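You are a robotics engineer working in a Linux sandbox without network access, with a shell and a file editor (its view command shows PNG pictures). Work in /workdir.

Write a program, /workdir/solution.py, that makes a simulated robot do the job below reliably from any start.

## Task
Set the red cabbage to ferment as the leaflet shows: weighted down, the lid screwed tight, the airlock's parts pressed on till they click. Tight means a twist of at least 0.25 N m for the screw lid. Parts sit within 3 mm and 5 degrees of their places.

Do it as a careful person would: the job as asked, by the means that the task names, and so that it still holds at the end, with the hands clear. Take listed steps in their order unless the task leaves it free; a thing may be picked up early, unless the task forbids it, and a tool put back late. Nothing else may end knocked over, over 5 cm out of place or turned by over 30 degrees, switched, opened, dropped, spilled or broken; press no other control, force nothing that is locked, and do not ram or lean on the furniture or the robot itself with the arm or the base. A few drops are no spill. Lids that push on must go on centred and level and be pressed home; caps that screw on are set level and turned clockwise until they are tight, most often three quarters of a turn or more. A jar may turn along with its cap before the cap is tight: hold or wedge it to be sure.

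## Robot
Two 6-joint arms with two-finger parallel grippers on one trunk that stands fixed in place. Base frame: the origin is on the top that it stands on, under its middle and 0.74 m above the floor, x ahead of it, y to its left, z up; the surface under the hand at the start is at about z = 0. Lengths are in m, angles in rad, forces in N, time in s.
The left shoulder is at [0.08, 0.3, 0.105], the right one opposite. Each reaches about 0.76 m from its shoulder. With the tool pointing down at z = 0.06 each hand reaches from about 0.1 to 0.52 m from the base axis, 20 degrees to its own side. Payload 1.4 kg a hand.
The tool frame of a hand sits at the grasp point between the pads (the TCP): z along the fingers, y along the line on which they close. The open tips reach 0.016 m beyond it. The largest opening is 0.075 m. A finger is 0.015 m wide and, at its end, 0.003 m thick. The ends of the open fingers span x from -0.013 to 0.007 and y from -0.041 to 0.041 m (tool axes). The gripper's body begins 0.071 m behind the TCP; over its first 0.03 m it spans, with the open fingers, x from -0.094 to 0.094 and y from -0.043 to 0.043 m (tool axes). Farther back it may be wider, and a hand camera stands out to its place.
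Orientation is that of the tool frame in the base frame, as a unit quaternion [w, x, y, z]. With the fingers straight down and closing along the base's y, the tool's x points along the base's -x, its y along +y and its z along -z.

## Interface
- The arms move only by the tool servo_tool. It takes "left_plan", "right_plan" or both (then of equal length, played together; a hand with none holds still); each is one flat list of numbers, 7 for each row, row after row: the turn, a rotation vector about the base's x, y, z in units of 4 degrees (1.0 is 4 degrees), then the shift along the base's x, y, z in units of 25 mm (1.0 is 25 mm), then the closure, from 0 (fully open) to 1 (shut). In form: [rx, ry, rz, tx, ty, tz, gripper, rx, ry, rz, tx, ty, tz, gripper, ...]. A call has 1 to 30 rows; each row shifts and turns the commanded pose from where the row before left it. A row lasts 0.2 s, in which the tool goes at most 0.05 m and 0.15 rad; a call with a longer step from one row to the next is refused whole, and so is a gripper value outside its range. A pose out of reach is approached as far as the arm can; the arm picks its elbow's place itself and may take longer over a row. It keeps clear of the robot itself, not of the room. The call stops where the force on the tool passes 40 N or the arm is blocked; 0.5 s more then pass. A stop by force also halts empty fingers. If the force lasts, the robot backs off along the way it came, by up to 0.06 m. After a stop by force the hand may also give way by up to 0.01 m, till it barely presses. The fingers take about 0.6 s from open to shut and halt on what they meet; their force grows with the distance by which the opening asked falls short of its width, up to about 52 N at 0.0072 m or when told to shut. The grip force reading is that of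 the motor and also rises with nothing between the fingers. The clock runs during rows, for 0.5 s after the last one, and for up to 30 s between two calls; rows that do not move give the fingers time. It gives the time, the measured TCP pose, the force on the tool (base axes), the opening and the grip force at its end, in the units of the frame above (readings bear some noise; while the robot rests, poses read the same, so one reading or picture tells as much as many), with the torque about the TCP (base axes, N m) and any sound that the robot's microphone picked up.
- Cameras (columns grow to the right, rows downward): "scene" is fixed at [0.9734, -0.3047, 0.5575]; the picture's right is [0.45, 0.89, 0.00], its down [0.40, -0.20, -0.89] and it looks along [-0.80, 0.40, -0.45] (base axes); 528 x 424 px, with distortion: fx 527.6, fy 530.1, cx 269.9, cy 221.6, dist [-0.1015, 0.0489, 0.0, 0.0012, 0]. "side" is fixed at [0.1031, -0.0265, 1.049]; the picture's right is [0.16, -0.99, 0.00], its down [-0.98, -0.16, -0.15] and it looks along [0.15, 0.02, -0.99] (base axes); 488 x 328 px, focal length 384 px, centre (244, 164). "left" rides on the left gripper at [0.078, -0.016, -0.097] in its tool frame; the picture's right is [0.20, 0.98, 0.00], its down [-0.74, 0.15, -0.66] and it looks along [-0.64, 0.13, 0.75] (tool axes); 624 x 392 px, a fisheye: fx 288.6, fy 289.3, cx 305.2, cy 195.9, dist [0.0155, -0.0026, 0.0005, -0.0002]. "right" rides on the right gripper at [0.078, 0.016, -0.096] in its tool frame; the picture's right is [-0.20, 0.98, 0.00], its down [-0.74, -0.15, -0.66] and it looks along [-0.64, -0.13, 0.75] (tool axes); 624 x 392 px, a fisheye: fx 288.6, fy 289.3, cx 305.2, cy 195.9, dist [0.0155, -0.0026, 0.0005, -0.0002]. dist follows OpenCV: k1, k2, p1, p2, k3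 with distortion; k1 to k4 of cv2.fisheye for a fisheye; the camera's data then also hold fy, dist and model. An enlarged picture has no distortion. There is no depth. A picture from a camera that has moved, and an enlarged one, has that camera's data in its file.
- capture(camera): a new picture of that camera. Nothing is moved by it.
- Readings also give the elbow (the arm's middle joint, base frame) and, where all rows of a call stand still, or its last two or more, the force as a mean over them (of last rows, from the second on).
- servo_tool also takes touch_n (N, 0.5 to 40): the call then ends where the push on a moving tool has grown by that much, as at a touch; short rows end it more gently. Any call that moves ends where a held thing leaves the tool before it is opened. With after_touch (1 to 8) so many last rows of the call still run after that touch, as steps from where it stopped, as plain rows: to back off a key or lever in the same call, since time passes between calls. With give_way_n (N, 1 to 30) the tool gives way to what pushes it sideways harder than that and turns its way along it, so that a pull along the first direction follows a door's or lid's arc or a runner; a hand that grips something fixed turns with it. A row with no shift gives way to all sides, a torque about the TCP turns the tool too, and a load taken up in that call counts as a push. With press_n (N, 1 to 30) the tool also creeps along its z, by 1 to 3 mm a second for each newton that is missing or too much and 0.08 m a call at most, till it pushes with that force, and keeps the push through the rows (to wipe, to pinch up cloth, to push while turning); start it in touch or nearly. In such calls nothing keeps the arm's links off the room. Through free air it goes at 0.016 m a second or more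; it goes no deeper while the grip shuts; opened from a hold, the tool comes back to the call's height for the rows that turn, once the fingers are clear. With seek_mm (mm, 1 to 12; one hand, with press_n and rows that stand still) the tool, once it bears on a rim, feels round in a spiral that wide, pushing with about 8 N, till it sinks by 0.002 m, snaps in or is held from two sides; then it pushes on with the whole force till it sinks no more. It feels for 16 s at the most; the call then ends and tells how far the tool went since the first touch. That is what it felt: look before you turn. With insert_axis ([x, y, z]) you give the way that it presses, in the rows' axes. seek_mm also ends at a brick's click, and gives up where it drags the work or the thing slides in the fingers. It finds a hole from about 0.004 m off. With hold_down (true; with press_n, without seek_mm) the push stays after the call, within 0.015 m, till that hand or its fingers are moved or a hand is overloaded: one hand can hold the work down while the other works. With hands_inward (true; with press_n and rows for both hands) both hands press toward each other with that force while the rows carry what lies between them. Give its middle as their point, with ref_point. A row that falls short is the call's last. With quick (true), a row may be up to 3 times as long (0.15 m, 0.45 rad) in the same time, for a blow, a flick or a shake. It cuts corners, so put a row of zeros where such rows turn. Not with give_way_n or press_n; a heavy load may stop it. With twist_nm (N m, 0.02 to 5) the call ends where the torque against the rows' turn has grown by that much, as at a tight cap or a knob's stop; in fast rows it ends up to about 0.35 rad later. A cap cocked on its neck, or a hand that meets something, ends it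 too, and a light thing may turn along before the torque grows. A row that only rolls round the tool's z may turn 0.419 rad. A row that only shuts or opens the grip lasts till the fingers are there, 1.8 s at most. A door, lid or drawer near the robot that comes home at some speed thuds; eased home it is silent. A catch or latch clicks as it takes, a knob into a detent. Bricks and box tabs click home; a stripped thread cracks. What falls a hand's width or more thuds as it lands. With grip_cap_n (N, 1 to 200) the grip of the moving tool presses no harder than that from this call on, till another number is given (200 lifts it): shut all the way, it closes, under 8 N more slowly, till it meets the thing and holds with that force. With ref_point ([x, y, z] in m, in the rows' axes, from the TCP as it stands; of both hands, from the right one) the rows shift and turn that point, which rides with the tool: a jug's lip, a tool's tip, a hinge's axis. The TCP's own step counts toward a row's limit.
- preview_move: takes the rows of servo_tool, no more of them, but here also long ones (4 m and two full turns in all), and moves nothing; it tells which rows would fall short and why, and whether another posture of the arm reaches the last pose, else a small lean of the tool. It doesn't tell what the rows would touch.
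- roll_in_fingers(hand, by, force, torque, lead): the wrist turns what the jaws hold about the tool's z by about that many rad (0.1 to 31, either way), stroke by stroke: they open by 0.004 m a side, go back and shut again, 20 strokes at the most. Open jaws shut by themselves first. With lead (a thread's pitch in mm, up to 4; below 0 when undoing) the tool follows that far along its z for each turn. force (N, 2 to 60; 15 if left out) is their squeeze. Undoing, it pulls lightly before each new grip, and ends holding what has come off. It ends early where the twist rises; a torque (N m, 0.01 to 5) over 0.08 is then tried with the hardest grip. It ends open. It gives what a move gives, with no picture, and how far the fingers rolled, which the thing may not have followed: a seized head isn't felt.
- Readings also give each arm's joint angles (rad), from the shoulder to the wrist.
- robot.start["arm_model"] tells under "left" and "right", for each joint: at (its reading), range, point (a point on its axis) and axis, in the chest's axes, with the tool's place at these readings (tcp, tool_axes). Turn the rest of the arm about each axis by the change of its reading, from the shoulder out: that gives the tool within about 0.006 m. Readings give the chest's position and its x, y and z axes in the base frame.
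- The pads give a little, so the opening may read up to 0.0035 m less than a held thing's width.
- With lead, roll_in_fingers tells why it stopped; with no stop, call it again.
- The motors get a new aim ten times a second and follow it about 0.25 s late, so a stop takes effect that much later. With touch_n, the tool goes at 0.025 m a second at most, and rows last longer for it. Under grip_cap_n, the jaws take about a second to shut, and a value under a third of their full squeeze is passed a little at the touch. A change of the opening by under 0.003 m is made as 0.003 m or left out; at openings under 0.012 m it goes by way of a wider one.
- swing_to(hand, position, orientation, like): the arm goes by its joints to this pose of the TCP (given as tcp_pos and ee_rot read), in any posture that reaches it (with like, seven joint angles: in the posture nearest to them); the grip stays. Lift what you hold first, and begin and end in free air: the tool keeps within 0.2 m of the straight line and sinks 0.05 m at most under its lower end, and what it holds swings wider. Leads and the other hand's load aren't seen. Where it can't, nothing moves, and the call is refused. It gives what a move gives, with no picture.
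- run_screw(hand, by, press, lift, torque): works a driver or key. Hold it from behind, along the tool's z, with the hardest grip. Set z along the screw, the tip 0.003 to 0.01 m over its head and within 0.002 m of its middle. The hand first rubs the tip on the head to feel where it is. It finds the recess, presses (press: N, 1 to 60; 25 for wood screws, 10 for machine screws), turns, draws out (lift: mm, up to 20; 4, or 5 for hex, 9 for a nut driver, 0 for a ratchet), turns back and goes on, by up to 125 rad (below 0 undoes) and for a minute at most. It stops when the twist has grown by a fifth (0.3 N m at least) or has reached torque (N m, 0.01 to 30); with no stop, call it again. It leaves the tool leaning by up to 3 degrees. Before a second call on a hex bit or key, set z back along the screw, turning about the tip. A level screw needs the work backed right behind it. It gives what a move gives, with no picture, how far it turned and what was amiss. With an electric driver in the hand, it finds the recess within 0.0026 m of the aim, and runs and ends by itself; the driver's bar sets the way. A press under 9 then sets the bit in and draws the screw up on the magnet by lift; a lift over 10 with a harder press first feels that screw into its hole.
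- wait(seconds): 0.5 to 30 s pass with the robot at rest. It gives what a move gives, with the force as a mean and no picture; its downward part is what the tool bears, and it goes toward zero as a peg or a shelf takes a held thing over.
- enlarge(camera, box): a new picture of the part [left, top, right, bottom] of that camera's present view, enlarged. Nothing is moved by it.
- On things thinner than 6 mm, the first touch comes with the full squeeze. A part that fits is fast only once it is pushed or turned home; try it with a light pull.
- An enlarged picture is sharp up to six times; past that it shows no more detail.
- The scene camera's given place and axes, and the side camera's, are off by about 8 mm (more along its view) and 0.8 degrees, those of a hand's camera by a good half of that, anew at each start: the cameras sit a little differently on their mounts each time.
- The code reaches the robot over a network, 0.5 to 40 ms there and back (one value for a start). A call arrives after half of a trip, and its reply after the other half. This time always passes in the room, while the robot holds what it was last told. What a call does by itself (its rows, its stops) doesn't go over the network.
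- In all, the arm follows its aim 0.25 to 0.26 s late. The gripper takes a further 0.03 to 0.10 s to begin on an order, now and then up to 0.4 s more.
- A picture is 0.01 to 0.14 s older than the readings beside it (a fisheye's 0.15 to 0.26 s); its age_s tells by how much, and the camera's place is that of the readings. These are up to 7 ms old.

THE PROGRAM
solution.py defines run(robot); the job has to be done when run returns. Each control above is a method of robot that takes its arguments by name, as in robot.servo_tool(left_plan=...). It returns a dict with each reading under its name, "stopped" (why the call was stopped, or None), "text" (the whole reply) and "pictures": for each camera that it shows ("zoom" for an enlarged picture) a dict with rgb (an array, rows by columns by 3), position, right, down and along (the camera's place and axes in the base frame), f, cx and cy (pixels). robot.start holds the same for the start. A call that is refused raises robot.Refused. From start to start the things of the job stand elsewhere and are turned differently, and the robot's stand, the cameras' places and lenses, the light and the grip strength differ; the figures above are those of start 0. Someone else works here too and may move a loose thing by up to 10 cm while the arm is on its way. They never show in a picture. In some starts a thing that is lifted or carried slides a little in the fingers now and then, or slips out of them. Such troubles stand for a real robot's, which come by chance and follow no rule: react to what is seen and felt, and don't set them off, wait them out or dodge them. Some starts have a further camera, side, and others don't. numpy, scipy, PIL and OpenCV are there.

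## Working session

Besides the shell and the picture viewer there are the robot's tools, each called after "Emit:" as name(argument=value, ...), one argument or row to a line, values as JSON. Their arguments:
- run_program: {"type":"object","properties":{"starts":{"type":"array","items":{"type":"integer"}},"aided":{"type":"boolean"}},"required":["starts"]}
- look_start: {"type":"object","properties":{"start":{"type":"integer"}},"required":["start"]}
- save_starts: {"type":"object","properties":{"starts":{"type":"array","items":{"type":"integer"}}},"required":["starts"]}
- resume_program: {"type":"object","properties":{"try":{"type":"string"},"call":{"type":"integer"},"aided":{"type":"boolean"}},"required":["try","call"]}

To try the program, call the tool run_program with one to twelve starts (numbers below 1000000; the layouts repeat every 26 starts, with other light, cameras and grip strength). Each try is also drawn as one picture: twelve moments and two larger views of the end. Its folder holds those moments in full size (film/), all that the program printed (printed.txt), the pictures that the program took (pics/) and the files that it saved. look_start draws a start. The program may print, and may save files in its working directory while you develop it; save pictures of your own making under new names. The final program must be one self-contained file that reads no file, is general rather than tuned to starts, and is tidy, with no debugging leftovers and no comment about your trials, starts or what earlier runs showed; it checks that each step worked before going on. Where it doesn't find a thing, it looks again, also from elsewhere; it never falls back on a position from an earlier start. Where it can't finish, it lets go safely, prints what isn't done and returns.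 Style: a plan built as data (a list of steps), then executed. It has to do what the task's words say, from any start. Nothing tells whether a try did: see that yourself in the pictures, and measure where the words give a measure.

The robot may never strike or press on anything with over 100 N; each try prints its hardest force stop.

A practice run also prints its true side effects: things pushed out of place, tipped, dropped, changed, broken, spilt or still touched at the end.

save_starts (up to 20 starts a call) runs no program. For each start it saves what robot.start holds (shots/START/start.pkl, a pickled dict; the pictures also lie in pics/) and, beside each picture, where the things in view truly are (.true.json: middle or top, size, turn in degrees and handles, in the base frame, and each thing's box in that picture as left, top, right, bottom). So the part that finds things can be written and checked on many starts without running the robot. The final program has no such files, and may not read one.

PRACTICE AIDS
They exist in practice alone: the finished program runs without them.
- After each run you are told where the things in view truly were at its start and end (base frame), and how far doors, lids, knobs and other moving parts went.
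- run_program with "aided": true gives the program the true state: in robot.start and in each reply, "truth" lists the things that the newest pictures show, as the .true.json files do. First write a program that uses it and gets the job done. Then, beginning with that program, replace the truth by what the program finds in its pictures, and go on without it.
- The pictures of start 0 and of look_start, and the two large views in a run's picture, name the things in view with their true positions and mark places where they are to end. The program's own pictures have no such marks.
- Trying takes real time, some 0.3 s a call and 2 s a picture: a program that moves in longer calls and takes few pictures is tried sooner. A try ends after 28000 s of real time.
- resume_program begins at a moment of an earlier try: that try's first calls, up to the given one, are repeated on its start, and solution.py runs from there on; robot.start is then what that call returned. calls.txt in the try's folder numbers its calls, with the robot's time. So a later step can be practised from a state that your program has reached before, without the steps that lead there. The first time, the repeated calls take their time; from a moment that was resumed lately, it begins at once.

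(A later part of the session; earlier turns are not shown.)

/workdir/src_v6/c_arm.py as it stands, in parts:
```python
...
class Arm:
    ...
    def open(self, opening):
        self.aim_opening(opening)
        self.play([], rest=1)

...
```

Emit:
run_program(
  starts=[105,106,107,108,109,110,111,112,113,114,115,116],
  aided=false,
)

```text
start 105: the program ran to its end; ended at 510 s after 456 calls; force stops 0; side effects: none; picture: runs/032_start105/film.png
truly, at the start (base frame, m): red cabbage jar middle [0.343, 0.079, 0.092], turned -87.0 degrees; press plate middle [0.413, 0.198, 0.034], turned -87.0 degrees; stoneware weight middle [0.425, 0.306, 0.02], turned -87.0 degrees; stoneware weight middle [0.34, 0.302, 0.02], turned -87.0 degrees; silicone gasket middle [0.263, 0.191, 0.017], turned -87.0 degrees; month ring middle [0.248, 0.3, 0.017], turned -87.0 degrees; airlock float middle [0.332, -0.221, 0.028], turned -87.0 degrees; screw lid middle [0.424, -0.171, 0.034], turned -87.0 degrees; rubber bung middle [0.249, -0.149, 0.039], turned -87.0 degrees; airlock cup middle [0.252, -0.206, 0.056], turned -87.0 degrees; airlock cap middle [0.323, -0.141, 0.018], turned -87.0 degrees; airlock block middle [0.251, -0.179, 0.026], turned -87.0 degrees; blue t-shirt middle [0.299, -0.478, 0.044], its own corners (two of the hem, then the upper outer ends) [[0.308, -0.572, 0.003], [0.281, -0.468, 0.002], [0.428, -0.559, 0.012], [0.24, -0.547, 0.001]], the middle of its top edge [0.332, -0.368, 0.005], 12% lying open; beech work board middle [0.345, 0.047, 0.006], turned -87.0 degrees; folded blue t-shirt middle [0.617, -0.461, 0.009], turned -1.0 degrees; folded blue t-shirt middle [0.622, -0.478, 0.029], turned 1.0 degrees
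truly, at the end (base frame, m): red cabbage jar middle [0.343, 0.077, 0.092], turned -85.0 degrees; press plate middle [0.342, 0.077, 0.146], turned -111.0 degrees; stoneware weight middle [0.343, 0.078, 0.151], turned -122.0 degrees; stoneware weight middle [0.341, 0.077, 0.136], turned -122.0 degrees; silicone gasket middle [0.342, 0.077, 0.17], turned -81.0 degrees; month ring middle [0.342, 0.077, 0.184], turned -161.0 degrees; airlock float middle [0.342, 0.078, 0.247], turned -47.0 degrees; screw lid middle [0.343, 0.077, 0.181], turned 131.0 degrees; rubber bung middle [0.343, 0.077, 0.202], turned -42.0 degrees; airlock cup middle [0.343, 0.077, 0.231], turned -37.0 degrees; airlock cap middle [0.343, 0.077, 0.264], turned 3.0 degrees; airlock block middle [0.253, -0.176, 0.026], turned -87.0 degrees; blue t-shirt middle [0.299, -0.478, 0.044], its own corners (two of the hem, then the upper outer ends) [[0.308, -0.572, 0.003], [0.281, -0.468, 0.002], [0.428, -0.559, 0.012], [0.24, -0.547, 0.001]], the middle of its top edge [0.332, -0.368, 0.005], 12% lying open; beech work board middle [0.345, 0.047, 0.006], turned -87.0 degrees
Setback with the cap: the cap is caught on the cup
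Setback with the cap: the cap is caught on the cup
Done.

start 106: the program ran to its end; ended at 493 s after 424 calls; force stops 0; side effects: none; picture: runs/032_start106/film.png
truly, at the start (base frame, m): red cabbage jar middle [0.362, 0.07, 0.092], turned -90.0 degrees; press plate middle [0.437, 0.186, 0.034], turned -90.0 degrees; stoneware weight middle [0.453, 0.294, 0.02], turned -90.0 degrees; stoneware weight middle [0.368, 0.293, 0.02], turned -90.0 degrees; silicone gasket middle [0.287, 0.185, 0.017], turned -90.0 degrees; month ring middle [0.276, 0.295, 0.017], turned -90.0 degrees; airlock float middle [0.338, -0.23, 0.028], turned -90.0 degrees; screw lid middle [0.433, -0.183, 0.034], turned -90.0 degrees; rubber bung middle [0.259, -0.154, 0.039], turned -90.0 degrees; airlock cup middle [0.259, -0.211, 0.056], turned -90.0 degrees; airlock cap middle [0.333, -0.149, 0.018], turned -90.0 degrees; airlock block middle [0.259, -0.184, 0.026], turned -90.0 degrees; blue t-shirt middle [0.299, -0.478, 0.044], its own corners (two of the hem, then the upper outer ends) [[0.308, -0.572, 0.003], [0.281, -0.468, 0.002], [0.428, -0.559, 0.012], [0.24, -0.547, 0.001]], the middle of its top edge [0.332, -0.368, 0.005], 12% lying open; beech work board middle [0.362, 0.038, 0.006], turned -90.0 degrees; folded blue t-shirt middle [0.617, -0.461, 0.009], turned -1.0 degrees; folded blue t-shirt middle [0.622, -0.478, 0.029], turned 1.0 degrees
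truly, at the end (base frame, m): red cabbage jar middle [0.359, 0.071, 0.092], turned -98.0 degrees; press plate middle [0.359, 0.07, 0.146], turned -124.0 degrees; stoneware weight middle [0.359, 0.069, 0.151], turned -136.0 degrees; stoneware weight middle [0.358, 0.07, 0.136], turned -135.0 degrees; silicone gasket middle [0.359, 0.071, 0.17], turned -92.0 degrees; month ring middle [0.36, 0.07, 0.184], turned -146.0 degrees; airlock float middle [0.36, 0.071, 0.247], turned -38.0 degrees; screw lid middle [0.359, 0.071, 0.181], turned 127.0 degrees; rubber bung middle [0.359, 0.071, 0.202], turned 28.0 degrees; airlock cup middle [0.359, 0.071, 0.231], turned -99.0 degrees; airlock cap middle [0.36, 0.07, 0.264], turned -1.0 degrees; airlock block middle [0.263, -0.182, 0.026], turned -89.0 degrees; blue t-shirt middle [0.299, -0.478, 0.044], its own corners (two of the hem, then the upper outer ends) [[0.308, -0.572, 0.003], [0.281, -0.468, 0.002], [0.428, -0.559, 0.012], [0.24, -0.547, 0.001]], the middle of its top edge [0.332, -0.368, 0.005], 12% lying open; beech work board middle [0.362, 0.039, 0.006], turned -90.0 degrees
Done.

start 107: the program ran to its end; ended at 592 s after 492 calls; force stops 0; side effects: none; picture: runs/032_start107/film.png
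truly, at the start (base frame, m): red cabbage jar middle [0.257, 0.047, 0.092], turned -89.0 degrees; press plate middle [0.331, 0.163, 0.034], turned -89.0 degrees; stoneware weight middle [0.347, 0.271, 0.02], turned -89.0 degrees; stoneware weight middle [0.262, 0.27, 0.02], turned -89.0 degrees; silicone gasket middle [0.181, 0.161, 0.017], turned -89.0 degrees; month ring middle [0.17, 0.271, 0.017], turned -89.0 degrees; airlock float middle [0.236, -0.253, 0.028], turned -89.0 degrees; screw lid middle [0.33, -0.206, 0.034], turned -89.0 degrees; rubber bung middle [0.156, -0.178, 0.039], turned -89.0 degrees; airlock cup middle [0.157, -0.235, 0.056], turned -89.0 degrees; airlock cap middle [0.23, -0.172, 0.018], turned -89.0 degrees; airlock block middle [0.156, -0.208, 0.026], turned -89.0 degrees; blue t-shirt middle [0.249, -0.528, 0.044], its own corners (two of the hem, then the upper outer ends) [[0.258, -0.622, 0.003], [0.231, -0.518, 0.002], [0.378, -0.609, 0.012], [0.19, -0.597, 0.001]], the middle of its top edge [0.282, -0.418, 0.005], 12% lying open; cabbage leaflet middle [0.553, 0.035, 0.133], turned -99.0 degrees; folded blue t-shirt middle [0.567, -0.511, 0.009], turned -1.0 degrees; folded blue t-shirt middle [0.572, -0.528, 0.029], turned 1.0 degrees
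truly, at the end (base frame, m): red cabbage jar middle [0.256, 0.047, 0.092], turned -91.0 degrees; press plate middle [0.256, 0.048, 0.146], turned -120.0 degrees; stoneware weight middle [0.257, 0.047, 0.151], turned -139.0 degrees; stoneware weight middle [0.257, 0.048, 0.136], turned -157.0 degrees; silicone gasket middle [0.257, 0.047, 0.17], turned -94.0 degrees; month ring middle [0.255, 0.047, 0.184], turned -154.0 degrees; airlock float middle [0.256, 0.048, 0.247], turned 31.0 degrees; screw lid middle [0.256, 0.047, 0.181], turned 136.0 degrees; rubber bung middle [0.256, 0.047, 0.202], turned -38.0 degrees; airlock cup middle [0.256, 0.047, 0.231], turned -30.0 degrees; airlock cap middle [0.256, 0.048, 0.264], turned -26.0 degrees; airlock block middle [0.158, -0.203, 0.026], turned -88.0 degrees; blue t-shirt middle [0.249, -0.528, 0.044], its own corners (two of the hem, then the upper outer ends) [[0.258, -0.622, 0.003], [0.231, -0.518, 0.002], [0.378, -0.609, 0.012], [0.19, -0.597, 0.001]], the middle of its top edge [0.282, -0.418, 0.005], 12% lying open; beech work board middle [0.258, 0.015, 0.006], turned -89.0 degrees; cabbage leaflet middle [0.553, 0.035, 0.133], turned -99.0 degrees
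Setback with the gasket: stopped in row 7 (left hand): the held thing left the tool; the commanded pose is now the measured one
Setback with the gasket: the gasket is not where it was
Setback with the ring: the ring lay awkwardly and had to be moved first
Setback with the cap: stopped in row 8 (right hand): the held thing left the tool; the commanded pose is now the measured one
Done.

start 108: the program ran to its end; ended at 544 s after 465 calls; force stops 0; side effects: none; picture: runs/032_start108/film.png
truly, at the start (base frame, m): red cabbage jar middle [0.343, 0.088, 0.092], turned -87.0 degrees; press plate middle [0.412, 0.207, 0.034], turned -87.0 degrees; stoneware weight middle [0.423, 0.316, 0.02], turned -87.0 degrees; stoneware weight middle [0.338, 0.311, 0.02], turned -87.0 degrees; silicone gasket middle [0.262, 0.199, 0.017], turned -87.0 degrees; month ring middle [0.246, 0.308, 0.017], turned -87.0 degrees; airlock float middle [0.334, -0.213, 0.028], turned -87.0 degrees; screw lid middle [0.427, -0.162, 0.034], turned -87.0 degrees; rubber bung middle [0.251, -0.141, 0.039], turned -87.0 degrees; airlock cup middle [0.254, -0.198, 0.056], turned -87.0 degrees; airlock cap middle [0.325, -0.132, 0.018], turned -87.0 degrees; airlock block middle [0.253, -0.171, 0.026], turned -87.0 degrees; blue t-shirt middle [0.299, -0.478, 0.044], its own corners (two of the hem, then the upper outer ends) [[0.308, -0.572, 0.003], [0.281, -0.468, 0.002], [0.428, -0.559, 0.012], [0.24, -0.547, 0.001]], the middle of its top edge [0.332, -0.368, 0.005], 12% lying open; beech work board middle [0.345, 0.056, 0.006], turned -87.0 degrees; folded blue t-shirt middle [0.617, -0.461, 0.009], turned -1.0 degrees; folded blue t-shirt middle [0.622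, -0.478, 0.029], turned 1.0 degrees
truly, at the end (base frame, m): red cabbage jar middle [0.344, 0.088, 0.092], turned -88.0 degrees; press plate middle [0.345, 0.087, 0.146], turned -114.0 degrees; stoneware weight middle [0.345, 0.086, 0.151], turned -123.0 degrees; stoneware weight middle [0.345, 0.086, 0.136], turned -123.0 degrees; silicone gasket middle [0.343, 0.088, 0.17], turned -83.0 degrees; month ring middle [0.344, 0.087, 0.184], turned -165.0 degrees; airlock float middle [0.344, 0.088, 0.247], turned -32.0 degrees; screw lid middle [0.344, 0.088, 0.181], turned 129.0 degrees; rubber bung middle [0.344, 0.088, 0.202], turned 31.0 degrees; airlock cup middle [0.344, 0.088, 0.231], turned -46.0 degrees; airlock cap middle [0.344, 0.088, 0.264], turned -150.0 degrees; airlock block middle [0.257, -0.166, 0.026], turned -86.0 degrees; blue t-shirt middle [0.299, -0.478, 0.044], its own corners (two of the hem, then the upper outer ends) [[0.308, -0.572, 0.003], [0.281, -0.468, 0.002], [0.428, -0.559, 0.012], [0.24, -0.547, 0.001]], the middle of its top edge [0.332, -0.368, 0.005], 12% lying open; beech work board middle [0.345, 0.057, 0.006], turned -87.0 degrees
Setback with the bung: the bung has not clicked
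Done.

start 109: the program ran to its end; ended at 523 s after 450 calls; force stops 0; side effects: none; picture: runs/032_start109/film.png
truly, at the start (base frame, m): red cabbage jar middle [0.329, 0.058, 0.092], turned -90.0 degrees; press plate middle [0.404, 0.173, 0.034], turned -90.0 degrees; stoneware weight middle [0.422, 0.281, 0.02], turned -90.0 degrees; stoneware weight middle [0.337, 0.281, 0.02], turned -90.0 degrees; silicone gasket middle [0.254, 0.173, 0.017], turned -90.0 degrees; month ring middle [0.245, 0.283, 0.017], turned -90.0 degrees; airlock float middle [0.302, -0.242, 0.028], turned -90.0 degrees; screw lid middle [0.397, -0.196, 0.034], turned -90.0 degrees; rubber bung middle [0.224, -0.166, 0.039], turned -90.0 degrees; airlock cup middle [0.223, -0.223, 0.056], turned -90.0 degrees; airlock cap middle [0.298, -0.161, 0.018], turned -90.0 degrees; airlock block middle [0.223, -0.196, 0.026], turned -90.0 degrees; blue t-shirt middle [0.299, -0.528, 0.044], its own corners (two of the hem, then the upper outer ends) [[0.308, -0.622, 0.003], [0.281, -0.518, 0.002], [0.428, -0.609, 0.012], [0.24, -0.597, 0.001]], the middle of its top edge [0.332, -0.418, 0.005], 12% lying open; beech work board middle [0.328, 0.026, 0.006], turned -90.0 degrees; folded blue t-shirt middle [0.617, -0.511, 0.009], turned -1.0 degrees; folded blue t-shirt middle [0.622, -0.528, 0.029], turned 1.0 degrees
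truly, at the end (base frame, m): red cabbage jar middle [0.326, 0.056, 0.092], turned -94.0 degrees; press plate middle [0.325, 0.055, 0.146], turned -113.0 degrees; stoneware weight middle [0.324, 0.055, 0.151], turned -136.0 degrees; stoneware weight middle [0.325, 0.054, 0.136], turned -136.0 degrees; silicone gasket middle [0.325, 0.056, 0.17], turned -79.0 degrees; month ring middle [0.325, 0.056, 0.184], turned -73.0 degrees; airlock float middle [0.327, 0.058, 0.247], turned -49.0 degrees; screw lid middle [0.326, 0.056, 0.181], turned 133.0 degrees; rubber bung middle [0.326, 0.056, 0.202], turned -41.0 degrees; airlock cup middle [0.326, 0.057, 0.231], turned -23.0 degrees; airlock cap middle [0.326, 0.057, 0.264], turned -145.0 degrees; airlock block middle [0.226, -0.19, 0.026], turned -90.0 degrees; blue t-shirt middle [0.299, -0.528, 0.044], its own corners (two of the hem, then the upper outer ends) [[0.308, -0.622, 0.003], [0.281, -0.518, 0.002], [0.428, -0.609, 0.012], [0.24, -0.597, 0.001]], the middle of its top edge [0.332, -0.418, 0.005], 12% lying open; beech work board middle [0.329, 0.026, 0.006], turned -90.0 degrees
Setback with the ring: stopped in row 11 (left hand): the held thing left the tool; the commanded pose is now the measured one
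Done.

start 110: the program ran to its end; ended at 548 s after 472 calls; force stops 0; side effects: none; picture: runs/032_start110/film.png
truly, at the start (base frame, m): red cabbage jar middle [0.334, 0.078, 0.092], turned -89.0 degrees; press plate middle [0.407, 0.194, 0.034], turned -89.0 degrees; stoneware weight middle [0.422, 0.302, 0.02], turned -89.0 degrees; stoneware weight middle [0.337, 0.301, 0.02], turned -89.0 degrees; silicone gasket middle [0.257, 0.192, 0.017], turned -89.0 degrees; month ring middle [0.245, 0.301, 0.017], turned -89.0 degrees; airlock float middle [0.313, -0.223, 0.028], turned -89.0 degrees; screw lid middle [0.407, -0.175, 0.034], turned -89.0 degrees; rubber bung middle [0.233, -0.148, 0.039], turned -89.0 degrees; airlock cup middle [0.234, -0.205, 0.056], turned -89.0 degrees; airlock cap middle [0.307, -0.142, 0.018], turned -89.0 degrees; blue t-shirt middle [0.299, -0.478, 0.044], its own corners (two of the hem, then the upper outer ends) [[0.308, -0.572, 0.003], [0.281, -0.468, 0.002], [0.428, -0.559, 0.012], [0.24, -0.547, 0.001]], the middle of its top edge [0.332, -0.368, 0.005], 12% lying open; airlock block middle [0.233, -0.178, 0.026], turned -89.0 degrees; beech work board middle [0.334, 0.046, 0.006], turned -89.0 degrees; folded blue t-shirt middle [0.617, -0.461, 0.009], turned -1.0 degrees; folded blue t-shirt middle [0.622, -0.478, 0.029], turned 1.0 degrees
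truly, at the end (base frame, m): red cabbage jar middle [0.332, 0.075, 0.092], turned -89.0 degrees; press plate middle [0.331, 0.074, 0.146], turned -117.0 degrees; stoneware weight middle [0.33, 0.073, 0.151], turned -132.0 degrees; stoneware weight middle [0.33, 0.073, 0.136], turned -132.0 degrees; silicone gasket middle [0.331, 0.075, 0.17], turned -88.0 degrees; month ring middle [0.332, 0.075, 0.184], turned -158.0 degrees; airlock float middle [0.332, 0.077, 0.247], turned -58.0 degrees; screw lid middle [0.332, 0.075, 0.181], turned 140.0 degrees; rubber bung middle [0.332, 0.075, 0.202], turned 42.0 degrees; airlock cup middle [0.332, 0.075, 0.231], turned -35.0 degrees; airlock cap middle [0.332, 0.075, 0.264], turned -143.0 degrees; airlock block middle [0.236, -0.173, 0.026], turned -89.0 degrees; blue t-shirt middle [0.299, -0.478, 0.044], its own corners (two of the hem, then the upper outer ends) [[0.308, -0.572, 0.003], [0.281, -0.468, 0.002], [0.428, -0.559, 0.012], [0.24, -0.547, 0.001]], the middle of its top edge [0.332, -0.368, 0.005], 12% lying open; beech work board middle [0.334, 0.046, 0.006], turned -89.0 degrees
Setback with the bung: the bung has not clicked
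Done.

start 111: the program ran to its end; ended at 501 s after 418 calls; force stops 0; side effects: none; picture: runs/032_start111/film.png
truly, at the start (base frame, m): red cabbage jar middle [0.308, 0.053, 0.092], turned -88.0 degrees; press plate middle [0.378, 0.171, 0.034], turned -88.0 degrees; stoneware weight middle [0.391, 0.28, 0.02], turned -88.0 degrees; stoneware weight middle [0.306, 0.276, 0.02], turned -88.0 degrees; silicone gasket middle [0.228, 0.165, 0.017], turned -88.0 degrees; month ring middle [0.214, 0.275, 0.017], turned -88.0 degrees; airlock float middle [0.295, -0.247, 0.028], turned -88.0 degrees; screw lid middle [0.388, -0.198, 0.034], turned -88.0 degrees; rubber bung middle [0.213, -0.175, 0.039], turned -88.0 degrees; airlock cup middle [0.215, -0.232, 0.056], turned -88.0 degrees; airlock cap middle [0.287, -0.167, 0.018], turned -88.0 degrees; airlock block middle [0.214, -0.205, 0.026], turned -88.0 degrees; blue t-shirt middle [0.299, -0.528, 0.044], its own corners (two of the hem, then the upper outer ends) [[0.308, -0.622, 0.003], [0.281, -0.518, 0.002], [0.428, -0.609, 0.012], [0.24, -0.597, 0.001]], the middle of its top edge [0.332, -0.418, 0.005], 12% lying open; beech work board middle [0.309, 0.021, 0.006], turned -88.0 degrees; folded blue t-shirt middle [0.617, -0.511, 0.009], turned -1.0 degrees; folded blue t-shirt middle [0.622, -0.528, 0.029], turned 1.0 degrees
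truly, at the end (base frame, m): red cabbage jar middle [0.308, 0.052, 0.092], turned -85.0 degrees; press plate middle [0.308, 0.053, 0.146], turned -104.0 degrees; stoneware weight middle [0.308, 0.052, 0.151], turned -129.0 degrees; stoneware weight middle [0.308, 0.053, 0.136], turned -129.0 degrees; silicone gasket middle [0.308, 0.051, 0.17], turned -60.0 degrees; month ring middle [0.308, 0.051, 0.184], turned -156.0 degrees; airlock float middle [0.307, 0.051, 0.248], turned -71.0 degrees; screw lid middle [0.308, 0.052, 0.181], turned -179.0 degrees; rubber bung middle [0.308, 0.052, 0.202], turned -9.0 degrees; airlock cup middle [0.308, 0.052, 0.232], turned -23.0 degrees; airlock cap middle [0.308, 0.052, 0.266], turned -129.0 degrees; airlock block middle [0.217, -0.199, 0.026], turned -87.0 degrees; blue t-shirt middle [0.299, -0.528, 0.044], its own corners (two of the hem, then the upper outer ends) [[0.308, -0.622, 0.003], [0.281, -0.518, 0.002], [0.428, -0.609, 0.012], [0.24, -0.597, 0.001]], the middle of its top edge [0.332, -0.418, 0.005], 12% lying open; beech work board middle [0.309, 0.021, 0.006], turned -88.0 degrees
Done.

start 112: the program ran to its end; ended at 575 s after 480 calls; force stops 0; side effects: none; picture: runs/032_start112/film.png
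truly, at the start (base frame, m): red cabbage jar middle [0.28, 0.054, 0.092], turned -92.0 degrees; press plate middle [0.36, 0.166, 0.034], turned -92.0 degrees; stoneware weight middle [0.381, 0.274, 0.02], turned -92.0 degrees; stoneware weight middle [0.296, 0.277, 0.02], turned -92.0 degrees; silicone gasket middle [0.21, 0.172, 0.017], turned -92.0 degrees; month ring middle [0.204, 0.282, 0.017], turned -92.0 degrees; airlock float middle [0.244, -0.245, 0.028], turned -92.0 degrees; screw lid middle [0.341, -0.202, 0.034], turned -92.0 degrees; rubber bung middle [0.168, -0.166, 0.039], turned -92.0 degrees; airlock cup middle [0.166, -0.223, 0.056], turned -92.0 degrees; airlock cap middle [0.242, -0.164, 0.018], turned -92.0 degrees; airlock block middle [0.167, -0.196, 0.026], turned -92.0 degrees; blue t-shirt middle [0.249, -0.528, 0.044], its own corners (two of the hem, then the upper outer ends) [[0.258, -0.622, 0.003], [0.231, -0.518, 0.002], [0.378, -0.609, 0.012], [0.19, -0.597, 0.001]], the middle of its top edge [0.282, -0.418, 0.005], 12% lying open; cabbage leaflet middle [0.553, 0.032, 0.133], turned -87.0 degrees; folded blue t-shirt middle [0.567, -0.511, 0.009], turned -1.0 degrees; folded blue t-shirt middle [0.572, -0.528, 0.029], turned 1.0 degrees
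truly, at the end (base frame, m): red cabbage jar middle [0.28, 0.055, 0.092], turned -92.0 degrees; press plate middle [0.28, 0.054, 0.146], turned -116.0 degrees; stoneware weight middle [0.281, 0.055, 0.151], turned -145.0 degrees; stoneware weight middle [0.279, 0.055, 0.136], turned -121.0 degrees; silicone gasket middle [0.281, 0.055, 0.17], turned -76.0 degrees; month ring middle [0.281, 0.054, 0.184], turned -177.0 degrees; airlock float middle [0.281, 0.056, 0.247], turned -20.0 degrees; screw lid middle [0.28, 0.055, 0.181], turned 133.0 degrees; rubber bung middle [0.28, 0.055, 0.202], turned -47.0 degrees; airlock cup middle [0.28, 0.055, 0.231], turned -35.0 degrees; airlock cap middle [0.281, 0.055, 0.264], turned -158.0 degrees; airlock block middle [0.169, -0.188, 0.026], turned -91.0 degrees; blue t-shirt middle [0.249, -0.528, 0.044], its own corners (two of the hem, then the upper outer ends) [[0.258, -0.622, 0.003], [0.231, -0.518, 0.002], [0.378, -0.609, 0.012], [0.19, -0.597, 0.001]], the middle of its top edge [0.282, -0.418, 0.005], 12% lying open; beech work board middle [0.279, 0.022, 0.006], turned -92.0 degrees; cabbage leaflet middle [0.553, 0.032, 0.133], turned -87.0 degrees
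Setback with the weight 1: stopped in row 4 (left hand): the held thing left the tool; the commanded pose is now the measured one
Done.

start 113: the program ran to its end; ended at 565 s after 483 calls; force stops 0; side effects: none; picture: runs/032_start113/film.png
truly, at the start (base frame, m): red cabbage jar middle [0.344, 0.059, 0.092], turned -87.0 degrees; press plate middle [0.413, 0.177, 0.034], turned -87.0 degrees; stoneware weight middle [0.425, 0.286, 0.02], turned -87.0 degrees; stoneware weight middle [0.34, 0.282, 0.02], turned -87.0 degrees; silicone gasket middle [0.263, 0.17, 0.017], turned -87.0 degrees; month ring middle [0.248, 0.28, 0.017], turned -87.0 degrees; airlock float middle [0.332, -0.242, 0.028], turned -87.0 degrees; screw lid middle [0.425, -0.192, 0.034], turned -87.0 degrees; rubber bung middle [0.25, -0.17, 0.039], turned -87.0 degrees; airlock cup middle [0.252, -0.226, 0.056], turned -87.0 degrees; airlock cap middle [0.324, -0.161, 0.018], turned -87.0 degrees; airlock block middle [0.251, -0.199, 0.026], turned -87.0 degrees; blue t-shirt middle [0.299, -0.528, 0.044], its own corners (two of the hem, then the upper outer ends) [[0.308, -0.622, 0.003], [0.281, -0.518, 0.002], [0.428, -0.609, 0.012], [0.24, -0.597, 0.001]], the middle of its top edge [0.332, -0.418, 0.005], 12% lying open; beech work board middle [0.345, 0.027, 0.006], turned -87.0 degrees; folded blue t-shirt middle [0.617, -0.511, 0.009], turned -1.0 degrees; folded blue t-shirt middle [0.622, -0.528, 0.029], turned 1.0 degrees
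truly, at the end (base frame, m): red cabbage jar middle [0.345, 0.06, 0.092], turned -91.0 degrees; press plate middle [0.345, 0.06, 0.146], turned -113.0 degrees; stoneware weight middle [0.345, 0.059, 0.151], turned -127.0 degrees; stoneware weight middle [0.345, 0.06, 0.136], turned -127.0 degrees; silicone gasket middle [0.345, 0.06, 0.17], turned -74.0 degrees; month ring middle [0.345, 0.061, 0.184], turned -160.0 degrees; airlock float middle [0.345, 0.061, 0.247], turned -47.0 degrees; screw lid middle [0.345, 0.06, 0.181], turned -178.0 degrees; rubber bung middle [0.345, 0.06, 0.202], turned 84.0 degrees; airlock cup middle [0.345, 0.06, 0.231], turned -37.0 degrees; airlock cap middle [0.345, 0.06, 0.264], turned 0.0 degrees; airlock block middle [0.256, -0.195, 0.026], turned -87.0 degrees; blue t-shirt middle [0.299, -0.528, 0.044], its own corners (two of the hem, then the upper outer ends) [[0.308, -0.622, 0.003], [0.281, -0.518, 0.002], [0.428, -0.609, 0.012], [0.24, -0.597, 0.001]], the middle of its top edge [0.332, -0.418, 0.005], 12% lying open; beech work board middle [0.345, 0.028, 0.006], turned -87.0 degrees
Setback with the lid: the lid is caught on the jar
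Setback with the bung: the bung has not clicked
Done.

start 114: the program ran to its end; ended at 538 s after 480 calls; force stops 0; side effects: none; picture: runs/032_start114/film.png
truly, at the start (base frame, m): red cabbage jar middle [0.302, 0.061, 0.092], turned -91.0 degrees; press plate middle [0.378, 0.175, 0.034], turned -91.0 degrees; stoneware weight middle [0.397, 0.283, 0.02], turned -91.0 degrees; stoneware weight middle [0.312, 0.284, 0.02], turned -91.0 degrees; silicone gasket middle [0.228, 0.177, 0.017], turned -91.0 degrees; month ring middle [0.22, 0.287, 0.017], turned -91.0 degrees; airlock float middle [0.274, -0.238, 0.028], turned -91.0 degrees; screw lid middle [0.369, -0.194, 0.034], turned -91.0 degrees; rubber bung middle [0.195, -0.162, 0.039], turned -91.0 degrees; airlock cup middle [0.195, -0.219, 0.056], turned -91.0 degrees; airlock cap middle [0.27, -0.157, 0.018], turned -91.0 degrees; blue t-shirt middle [0.299, -0.478, 0.044], its own corners (two of the hem, then the upper outer ends) [[0.308, -0.572, 0.003], [0.281, -0.468, 0.002], [0.428, -0.559, 0.012], [0.24, -0.547, 0.001]], the middle of its top edge [0.332, -0.368, 0.005], 12% lying open; airlock block middle [0.195, -0.192, 0.026], turned -91.0 degrees; folded blue t-shirt middle [0.617, -0.461, 0.009], turned -1.0 degrees; folded blue t-shirt middle [0.622, -0.478, 0.029], turned 1.0 degrees; beech work board middle [0.302, 0.029, 0.006], turned -91.0 degrees
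truly, at the end (base frame, m): red cabbage jar middle [0.307, 0.06, 0.092], turned -85.0 degrees; press plate middle [0.306, 0.062, 0.146], turned -108.0 degrees; stoneware weight middle [0.305, 0.061, 0.151], turned -132.0 degrees; stoneware weight middle [0.305, 0.062, 0.136], turned -131.0 degrees; silicone gasket middle [0.306, 0.06, 0.17], turned -63.0 degrees; month ring middle [0.307, 0.06, 0.184], turned -159.0 degrees; airlock float middle [0.306, 0.06, 0.248], turned -35.0 degrees; screw lid middle [0.307, 0.06, 0.181], turned 144.0 degrees; rubber bung middle [0.306, 0.06, 0.202], turned 44.0 degrees; airlock cup middle [0.306, 0.06, 0.232], turned -22.0 degrees; airlock cap middle [0.306, 0.06, 0.266], turned -143.0 degrees; airlock block middle [0.198, -0.185, 0.026], turned -90.0 degrees; blue t-shirt middle [0.299, -0.478, 0.044], its own corners (two of the hem, then the upper outer ends) [[0.308, -0.572, 0.003], [0.281, -0.468, 0.002], [0.428, -0.559, 0.012], [0.24, -0.547, 0.001]], the middle of its top edge [0.332, -0.368, 0.005], 12% lying open; beech work board middle [0.302, 0.03, 0.006], turned -91.0 degrees; cabbage leaflet middle [0.562, -0.016, 0.133], turned -90.0 degrees
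Setback with the lid: the lid is caught on the jar
Setback with the bung: the bung has not clicked
Done.

start 115: the program ran to its end; ended at 515 s after 444 calls; force stops 0; side effects: none; picture: runs/032_start115/film.png
truly, at the start (base frame, m): red cabbage jar middle [0.306, 0.081, 0.092], turned -91.0 degrees; press plate middle [0.383, 0.195, 0.034], turned -91.0 degrees; stoneware weight middle [0.401, 0.303, 0.02], turned -91.0 degrees; stoneware weight middle [0.316, 0.304, 0.02], turned -91.0 degrees; silicone gasket middle [0.233, 0.197, 0.017], turned -91.0 degrees; month ring middle [0.224, 0.307, 0.017], turned -91.0 degrees; airlock float middle [0.277, -0.219, 0.028], turned -91.0 degrees; screw lid middle [0.372, -0.174, 0.034], turned -91.0 degrees; rubber bung middle [0.199, -0.141, 0.039], turned -91.0 degrees; airlock cup middle [0.198, -0.198, 0.056], turned -91.0 degrees; airlock cap middle [0.273, -0.138, 0.018], turned -91.0 degrees; blue t-shirt middle [0.299, -0.478, 0.044], its own corners (two of the hem, then the upper outer ends) [[0.308, -0.572, 0.003], [0.281, -0.468, 0.002], [0.428, -0.559, 0.012], [0.24, -0.547, 0.001]], the middle of its top edge [0.332, -0.368, 0.005], 12% lying open; airlock block middle [0.198, -0.171, 0.026], turned -91.0 degrees; cabbage leaflet middle [0.584, 0.097, 0.133], turned -90.0 degrees; beech work board middle [0.306, 0.049, 0.006], turned -91.0 degrees; folded blue t-shirt middle [0.617, -0.461, 0.009], turned -1.0 degrees
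truly, at the end (base frame, m): red cabbage jar middle [0.303, 0.08, 0.092], turned -94.0 degrees; press plate middle [0.303, 0.079, 0.146], turned -119.0 degrees; stoneware weight middle [0.304, 0.078, 0.151], turned -131.0 degrees; stoneware weight middle [0.304, 0.079, 0.136], turned -131.0 degrees; silicone gasket middle [0.304, 0.08, 0.17], turned -85.0 degrees; month ring middle [0.304, 0.08, 0.184], turned -168.0 degrees; airlock float middle [0.305, 0.08, 0.247], turned -32.0 degrees; screw lid middle [0.303, 0.08, 0.181], turned 136.0 degrees; rubber bung middle [0.303, 0.08, 0.202], turned -39.0 degrees; airlock cup middle [0.303, 0.08, 0.231], turned -34.0 degrees; airlock cap middle [0.304, 0.08, 0.264], turned -142.0 degrees; airlock block middle [0.2, -0.167, 0.026], turned -91.0 degrees; blue t-shirt middle [0.299, -0.478, 0.044], its own corners (two of the hem, then the upper outer ends) [[0.308, -0.572, 0.003], [0.281, -0.468, 0.002], [0.428, -0.559, 0.012], [0.24, -0.547, 0.001]], the middle of its top edge [0.332, -0.368, 0.005], 12% lying open; beech work board middle [0.306, 0.049, 0.006], turned -91.0 degrees; cabbage leaflet middle [0.584, 0.097, 0.133], turned -90.0 degrees
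Setback with the lid: the lid is caught on the jar
Setback with the float: stopped in row 16 (right hand): the held thing left the tool; the commanded pose is now the measured one
Done.

start 116: the program ran to its end; ended at 520 s after 432 calls; force stops 0; side effects: none; picture: runs/032_start116/film.png
truly, at the start (base frame, m): red cabbage jar middle [0.27, 0.05, 0.092], turned -86.0 degrees; press plate middle [0.337, 0.169, 0.034], turned -86.0 degrees; stoneware weight middle [0.347, 0.278, 0.02], turned -86.0 degrees; stoneware weight middle [0.263, 0.273, 0.02], turned -86.0 degrees; silicone gasket middle [0.188, 0.16, 0.017], turned -86.0 degrees; month ring middle [0.171, 0.269, 0.017], turned -86.0 degrees; airlock float middle [0.264, -0.251, 0.028], turned -86.0 degrees; screw lid middle [0.356, -0.199, 0.034], turned -86.0 degrees; rubber bung middle [0.181, -0.181, 0.039], turned -86.0 degrees; airlock cup middle [0.184, -0.237, 0.056], turned -86.0 degrees; airlock cap middle [0.254, -0.171, 0.018], turned -86.0 degrees; airlock block middle [0.183, -0.211, 0.026], turned -86.0 degrees; blue t-shirt middle [0.249, -0.528, 0.044], its own corners (two of the hem, then the upper outer ends) [[0.258, -0.622, 0.003], [0.231, -0.518, 0.002], [0.378, -0.609, 0.012], [0.19, -0.597, 0.001]], the middle of its top edge [0.282, -0.418, 0.005], 12% lying open; cabbage leaflet middle [0.579, -0.069, 0.133], turned -88.0 degrees; folded blue t-shirt middle [0.567, -0.511, 0.009], turned -1.0 degrees; folded blue t-shirt middle [0.572, -0.528, 0.029], turned 1.0 degrees
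truly, at the end (base frame, m): red cabbage jar middle [0.27, 0.049, 0.092], turned -86.0 degrees; press plate middle [0.269, 0.049, 0.146], turned -112.0 degrees; stoneware weight middle [0.27, 0.049, 0.151], turned -136.0 degrees; stoneware weight middle [0.269, 0.049, 0.136], turned -147.0 degrees; silicone gasket middle [0.269, 0.05, 0.17], turned -133.0 degrees; month ring middle [0.269, 0.05, 0.184], turned -176.0 degrees; airlock float middle [0.27, 0.05, 0.247], turned -16.0 degrees; screw lid middle [0.27, 0.049, 0.181], turned 147.0 degrees; rubber bung middle [0.27, 0.049, 0.202], turned -30.0 degrees; airlock cup middle [0.27, 0.05, 0.231], turned -16.0 degrees; airlock cap middle [0.27, 0.05, 0.264], turned -76.0 degrees; airlock block middle [0.186, -0.204, 0.026], turned -86.0 degrees; blue t-shirt middle [0.249, -0.528, 0.044], its own corners (two of the hem, then the upper outer ends) [[0.258, -0.622, 0.003], [0.231, -0.518, 0.002], [0.378, -0.609, 0.012], [0.19, -0.597, 0.001]], the middle of its top edge [0.282, -0.418, 0.005], 12% lying open; beech work board middle [0.272, 0.018, 0.006], turned -86.0 degrees; cabbage leaflet middle [0.579, -0.069, 0.133], turned -88.0 degrees
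Setback with the ring: the ring lay awkwardly and had to be moved first
Setback with the cap: the cap is not where it was
Done.
```

```bash
cd /workdir && ls runs/032_start111 && head -c 900 runs/032_start111/calls.txt && echo && grep -n -i "twist" runs/032_start111/calls.txt | cut -c1-420; echo; grep -n -i "twist" runs/032_start106/calls.txt | cut -c1-420
```

```text
calls.txt
film
film.png
pics
printed.txt
solution.py
1 0.1 s preview_move
2 4.9 s servo_tool
3 4.9 s enlarge
4 5.2 s enlarge
5 5.6 s enlarge
6 6.0 s enlarge
7 6.7 s enlarge
8 7.4 s enlarge
9 8.0 s enlarge
10 8.5 s enlarge
11 9.0 s enlarge
12 9.6 s preview_move
13 14.4 s servo_tool
14 14.4 s enlarge
15 14.7 s enlarge
16 15.2 s enlarge
17 15.6 s enlarge
18 16.2 s enlarge
19 16.9 s enlarge
20 17.2 s preview_move
21 21.8 s servo_tool
22 21.8 s enlarge
23 22.4 s enlarge
24 22.8 s preview_move
25 25.8 s servo_tool
26 27.0 s preview_move
27 27.1 s preview_move
28 33.6 s servo_tool
29 34.6 s servo_tool
30 34.6 s enlarge
31 36.6 s servo_tool
32 36.6 s enlarge
33 38.1 s servo_tool
34 38.9 s servo_tool
35 40.6 s servo_tool
36 41.8 s servo_tool
37 41.9 s preview_move
38 46.0 s servo_tool
39 46.0 s enlarge
40 46.4 s enlarge
41 48.0 s servo_tool
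42 48.7 s servo_tool
43 48.8 s enlarge
44 49.0 s enlarge
45 49.9 s servo_tool
46 51.1 s servo_tool
47 51.9 s 
```

View /workdir/runs/032_start111/film.png

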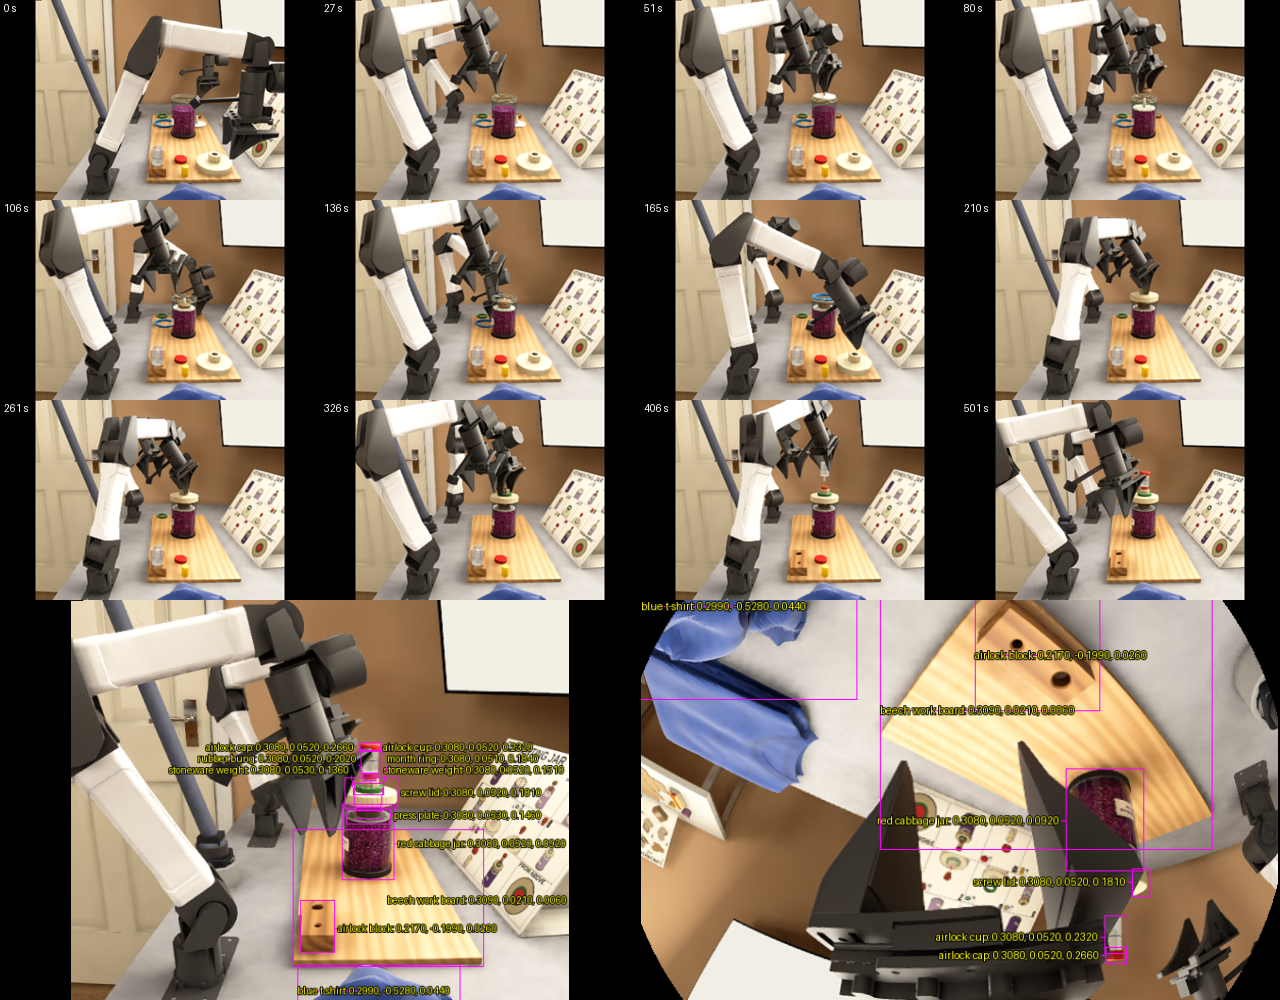

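```bash
cd /workdir && python3 - <<'EOF'
import re
for s in range(105,117):
    rows=[l.split() for l in open(f'runs/032_start{s}/calls.txt')]
    t=[float(r[1]) for r in rows]; k=''.join({'servo_tool':'s','enlarge':'e','preview_move':'p'}.get(r[3].strip(':,'),'?') for r in rows)
    extra=[' '.join(r) for r in rows if len(r)>4]
    print(s, [e[:150] for e in extra])
EOF
sed -n 150,290p runs/032_start111/calls.txt | awk '{printf "%s:%s:%s ", $1,$2,substr($4,1,1)}'; echo; ls dev; cat dev/tail.py | head -80
```

```text
105 []
106 []
107 []
108 []
109 []
110 []
111 []
112 []
113 []
114 []
115 []
116 []
150:166.9:e 151:168.4:s 152:169.9:s 153:171.1:s 154:171.2:p 155:177.7:s 156:179.3:s 157:179.3:e 158:179.6:e 159:181.2:s 160:182.0:s 161:182.8:s 162:183.5:s 163:183.6:e 164:183.8:e 165:185.0:s 166:185.7:s 167:186.5:s 168:187.8:s 169:187.9:e 170:188.1:e 171:189.3:s 172:190.3:s 173:193.3:s 174:194.1:s 175:195.5:s 176:195.5:e 177:195.8:e 178:199.4:s 179:199.5:e 180:200.8:s 181:201.6:s 182:203.3:s 183:204.4:s 184:207.4:s 185:208.3:s 186:209.7:s 187:209.7:e 188:210.0:e 189:213.7:s 190:213.7:e 191:214.7:s 192:216.3:s 193:217.3:s 194:220.2:s 195:221.2:s 196:223.0:s 197:223.0:e 198:223.3:e 199:226.9:s 200:227.0:e 201:228.0:s 202:228.8:s 203:230.5:s 204:231.5:s 205:234.5:s 206:235.4:s 207:236.4:s 208:236.4:e 209:236.7:e 210:240.3:s 211:240.3:e 212:241.6:s 213:242.5:s 214:244.0:s 215:245.1:s 216:248.0:s 217:248.9:s 218:250.3:s 219:250.3:e 220:250.6:e 221:254.3:s 222:254.4:e 223:255.6:s 224:257.2:s 225:258.2:s 226:261.1:s 227:262.1:s 228:263.9:s 229:263.9:e 230:264.1:e 231:267.8:s 232:267.8:e 233:268.8:s 234:270.3:s 235:271.5:s 236:274.6:s 237:275.5:s 238:276.9:s 239:276.9:e 240:277.2:e 241:280.8:s 242:280.9:e 243:281.9:s 244:282.7:s 245:283.4:s 246:285.0:s 247:286.2:s 248:288.4:s 249:289.4:s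 250:290.9:s 251:290.9:e 252:291.2:e 253:291.5:p 254:295.1:s 255:296.7:p 256:296.7:p 257:302.9:s 258:302.9:e 259:304.5:s 260:304.5:e 261:306.0:s 262:308.4:s 263:309.6:s 264:309.7:p 265:315.9:s 266:315.9:e 267:316.2:e 268:317.8:s 269:317.8:e 270:318.1:e 271:319.1:s 272:319.8:s 273:320.6:s 274:321.3:s 275:322.1:s 276:322.8:s 277:324.2:s 278:324.2:e 279:324.5:e 280:326.2:s 281:327.8:s 282:329.6:s 283:329.7:e 284:329.9:e 285:330.3:p 286:334.5:s 287:337.4:p 288:337.5:p 289:344.0:s 290:346.2:s 
bias.py
bundle.pkl
bung.py
cal.py
cal_013_start0.pkl
cal_014_start18.pkl
cal_014_start3.pkl
cal_014_start7.pkl
common.py
e10.py
e11.py
e12.py
e9.py
ed.py
evid.py
f1.py
f2.py
f3.py
fit.py
fits.pkl
fitted.pkl
fric.py
h1.py
h2.py
ins.py
lamp.py
land.py
lib0.py
m1.py
margin.py
r1.py
s1.py
s10.py
s2.py
s3.py
s4.py
s5.py
s6.py
s7.py
s8.py
s9.py
stiff.py
t1.py
tail.py
truth.py
v1.py
v2.py
v3.py
v4.py
v5.py
v6.py
v7.py
v8.py
vis0.py
x.py
x_drop.py
x_oracle.py
y.py
yaws.py


# ================================================================ development only
import pickle, time, traceback, os, base64
np.set_printoptions(precision=1, suppress=True, linewidth=220)
TRUE = {'jar': 'red cabbage jar', 'plate': 'press plate', 'weight': 'stoneware weight', 'gasket': 'silicone gasket', 'lid': 'screw lid', 'ring': 'month ring', 'bung': 'rubber bung', 'cup': 'airlock cup', 'float': 'airlock float', 'cap': 'airlock cap'}
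T0 = time.time()
class Spy:
    def __init__(s, robot):
        s.r, s.start, s.Refused, s.n, s.truth, s.calls, s.job, s.states = robot, robot.start, robot.Refused, 0, None, [], None, {}
    def __getattr__(s, name):
        def call(**k):
            s.n += 1
            r = getattr(s.r, name)(**k)
            if r.get('truth'): s.truth = r['truth']
            s.calls.append((s.n, name, k, {a: b for a, b in r.items() if a != 'pictures'}))
            if name == 'enlarge':
                s.pic = r['pictures']['zoom']
            elif name == 'servo_tool':
                h = 'left' if 'left_plan' in k else 'right'; rows = np.reshape(k[h + '_plan'], (-1, 7))
                extra = [l for l in r['text'].split('\n') if l and not l.startswith(('left_', 'right_', 'chest', 'clock', 'left joints', 'right joints'))]
                print(f"  #{s.n} t{r['clock']:.0f}/{time.time() - T0:.0f} {h[0]} n{len(rows)} d{rows[:, 3:6].sum(0) * 25} r{rows[:, :3].sum(0) * 4} -> {np.array(r[h + '_tcp_pos']) * 1e3} w{r[h + '_width'] * 1e3:.1f}/{r[h + '_finger_force']:.0f} F{np.array(r[h + '_wrist_force'])} T{r[h + '_torque']}", {a: b for a, b in k.items() if 'plan' not in a} or '', r['stopped'] or '', extra or '')
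            else:
                print(f'  #{s.n}', name, r['text'][:90] if name == 'preview_move' else k, r['stopped'])
            return r
        return call
def snapshot(job):
    w = job.world; nm = lambda x: x.name if x else None
    return pickle.dumps(dict(state=w.state, cov=w.covariance.astype('f8'), last=w.last_joints, sockets={p.name: v for p, v in w.sockets.items()}, sur=w.middle and w.middle.p, worker=job.worker.name, cleared=w.cleared, fallen=[n for n, p in w.parts.items() if p.fallen],
        parts={n: (p.pose and (p.pose.p, p.pose.R), nm(p.holder), p.fitted) for n, p in w.parts.items()},
        grasps={n: ('', p.grasp.taking.p, p.grasp.taking.R, p.grasp.putting.p, p.grasp.putting.R) for n, p in w.parts.items() if p.grasp and p.grasp.putting},
        arms={a.name: dict(closure=a.closure) for a in w.arms}))
def restore(job, blob):
    d = pickle.loads(blob); w = job.world; A = {a.name: a for a in w.arms}
    w.state, w.covariance, w.last_joints = d['state'], d['cov'], d['last']; job.worker = A[d.get('worker', 'left')]
    w.middle = None if d['sur'] is None or not len(d['sur']) else Pose(d['sur']) if len(d['sur']) == 3 else Pose([d['sur'][3][0], d['sur'][0][1], .012])
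    w.cleared = d.get('cleared') or [h[0] for n, h in d.get('homes', {}).items() if not w.parts[n].kind.rest]
    for n, p in w.parts.items(): p.fallen = n in d.get('fallen', ())
    w.sockets = {w.parts[n]: v for n, v in d['sockets'].items()}
    for n, (pose, h, f) in d['parts'].items():
        p = w.parts[n]; p.pose, p.holder, p.fitted = pose and Pose(*pose), A.get(h), f
    for n, g in d.get('grasps', {}).items(): w.parts[n].grasp = Grasp(Pose(g[1], g[2]), Pose(*g[3:]) if len(g) > 4 else Pose(R=g[3]))
    for n, a in d['arms'].items(): A[n].closure = a['closure']
def instrument(job, spy):
    w = job.world; spy.job = job; cur = {}
    def flush():
        if cur.get('im') is not None: cv2.imwrite('ov_%03d.jpg' % cur['n'], cur['im'][::-1, ::-1], [1, 88])
    op = w.photograph
    def photograph(arm, pts):
        flush(); v = op(arm, pts); v.n = spy.n; v.ov = np.ascontiguousarray(spy.pic['rgb'][..., ::-1]); cur.update(n=spy.n, im=v.ov)
        pickle.dump((snapshot(job), arm.name, {a.name: (a.reading.p, a.reading.R, a.joints, a.opening) for a in w.arms}, spy.pic, spy.truth), open('pic_%03d.pkl' % spy.n, 'wb'))
        return v
    w.photograph = photograph
    oc, oo = w.compare, w.observe
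    def compare(arm, view, part):
        r = oc(arm, view, part); cur['m'] = r
        if r[0].support > 0 and cur.get('draw'):
            seen = (w.camera(arm).inverse() @ w.pose(part)).moved(r[0].twist)
            for u in view.project(view.outline(part.shape, seen, w.screens(arm, part), 9)[0]): cv2.circle(view.ov, tuple(int(x * 8) for x in u), 7, (0, 255, 0) if r[0].support > .33 else (0, 0, 255), -1, cv2.LINE_AA, 3)
        return r
    def observe(arm, view, part, *a, **k):
        cur['draw'] = 1; ok = oo(arm, view, part, *a, **k); cur['draw'] = 0; m, _, doubt = cur['m']; P = w.pose(part); c = P.outer(part.shape.height / 2 * UP); msg = ''
        T = [t for t in spy.truth or [] if t['name'] == TRUE[part.name.split()[0]]]
        if T:
            t = min(T, key=lambda t: np.linalg.norm(c - t['centre'])); msg = f"err{(c - t['centre']) * 1e3} truetilt {t['tilt']} yaw {t.get('yaw')}"
        print(f"    @{view.n} {arm.name[0]} {part.name} {'ok' if ok else 'MISS'} s{m.support:.2f} x{m.twist @ np.linalg.solve(doubt, m.twist):.0f} tw{m.twist[:3] * 1e3}{m.twist[3:] / DEG} at{P.p * 1e3} lean{P.axis[:2] / DEG} {msg}")
        return ok
    w.compare, w.observe = compare, observe
    of = w.observe_fingers
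    def fingers(arm, view):
        ok = of(arm, view); print(f'    @{view.n} fingers', ok, w.state[w.at[arm.name, 'mount']][:3] * 1e3); return ok
    w.observe_fingers = fingers
    def wrap(owner, name):
        f = getattr(owner, name)
        def g(*a, **k):
            open('state_%03d.pkl' % spy.n, 'wb').write(snapshot(job))
            print(f'== {name} after #{spy.n}', getattr(a[0], 'name', getattr(a[0], 'part', '')) if a else '', 'cpu %.0f' % time.process_time())
            try: r = f(*a, **k)
            except Setback as e:
                print('!! SETBACK in', name, e); raise
```

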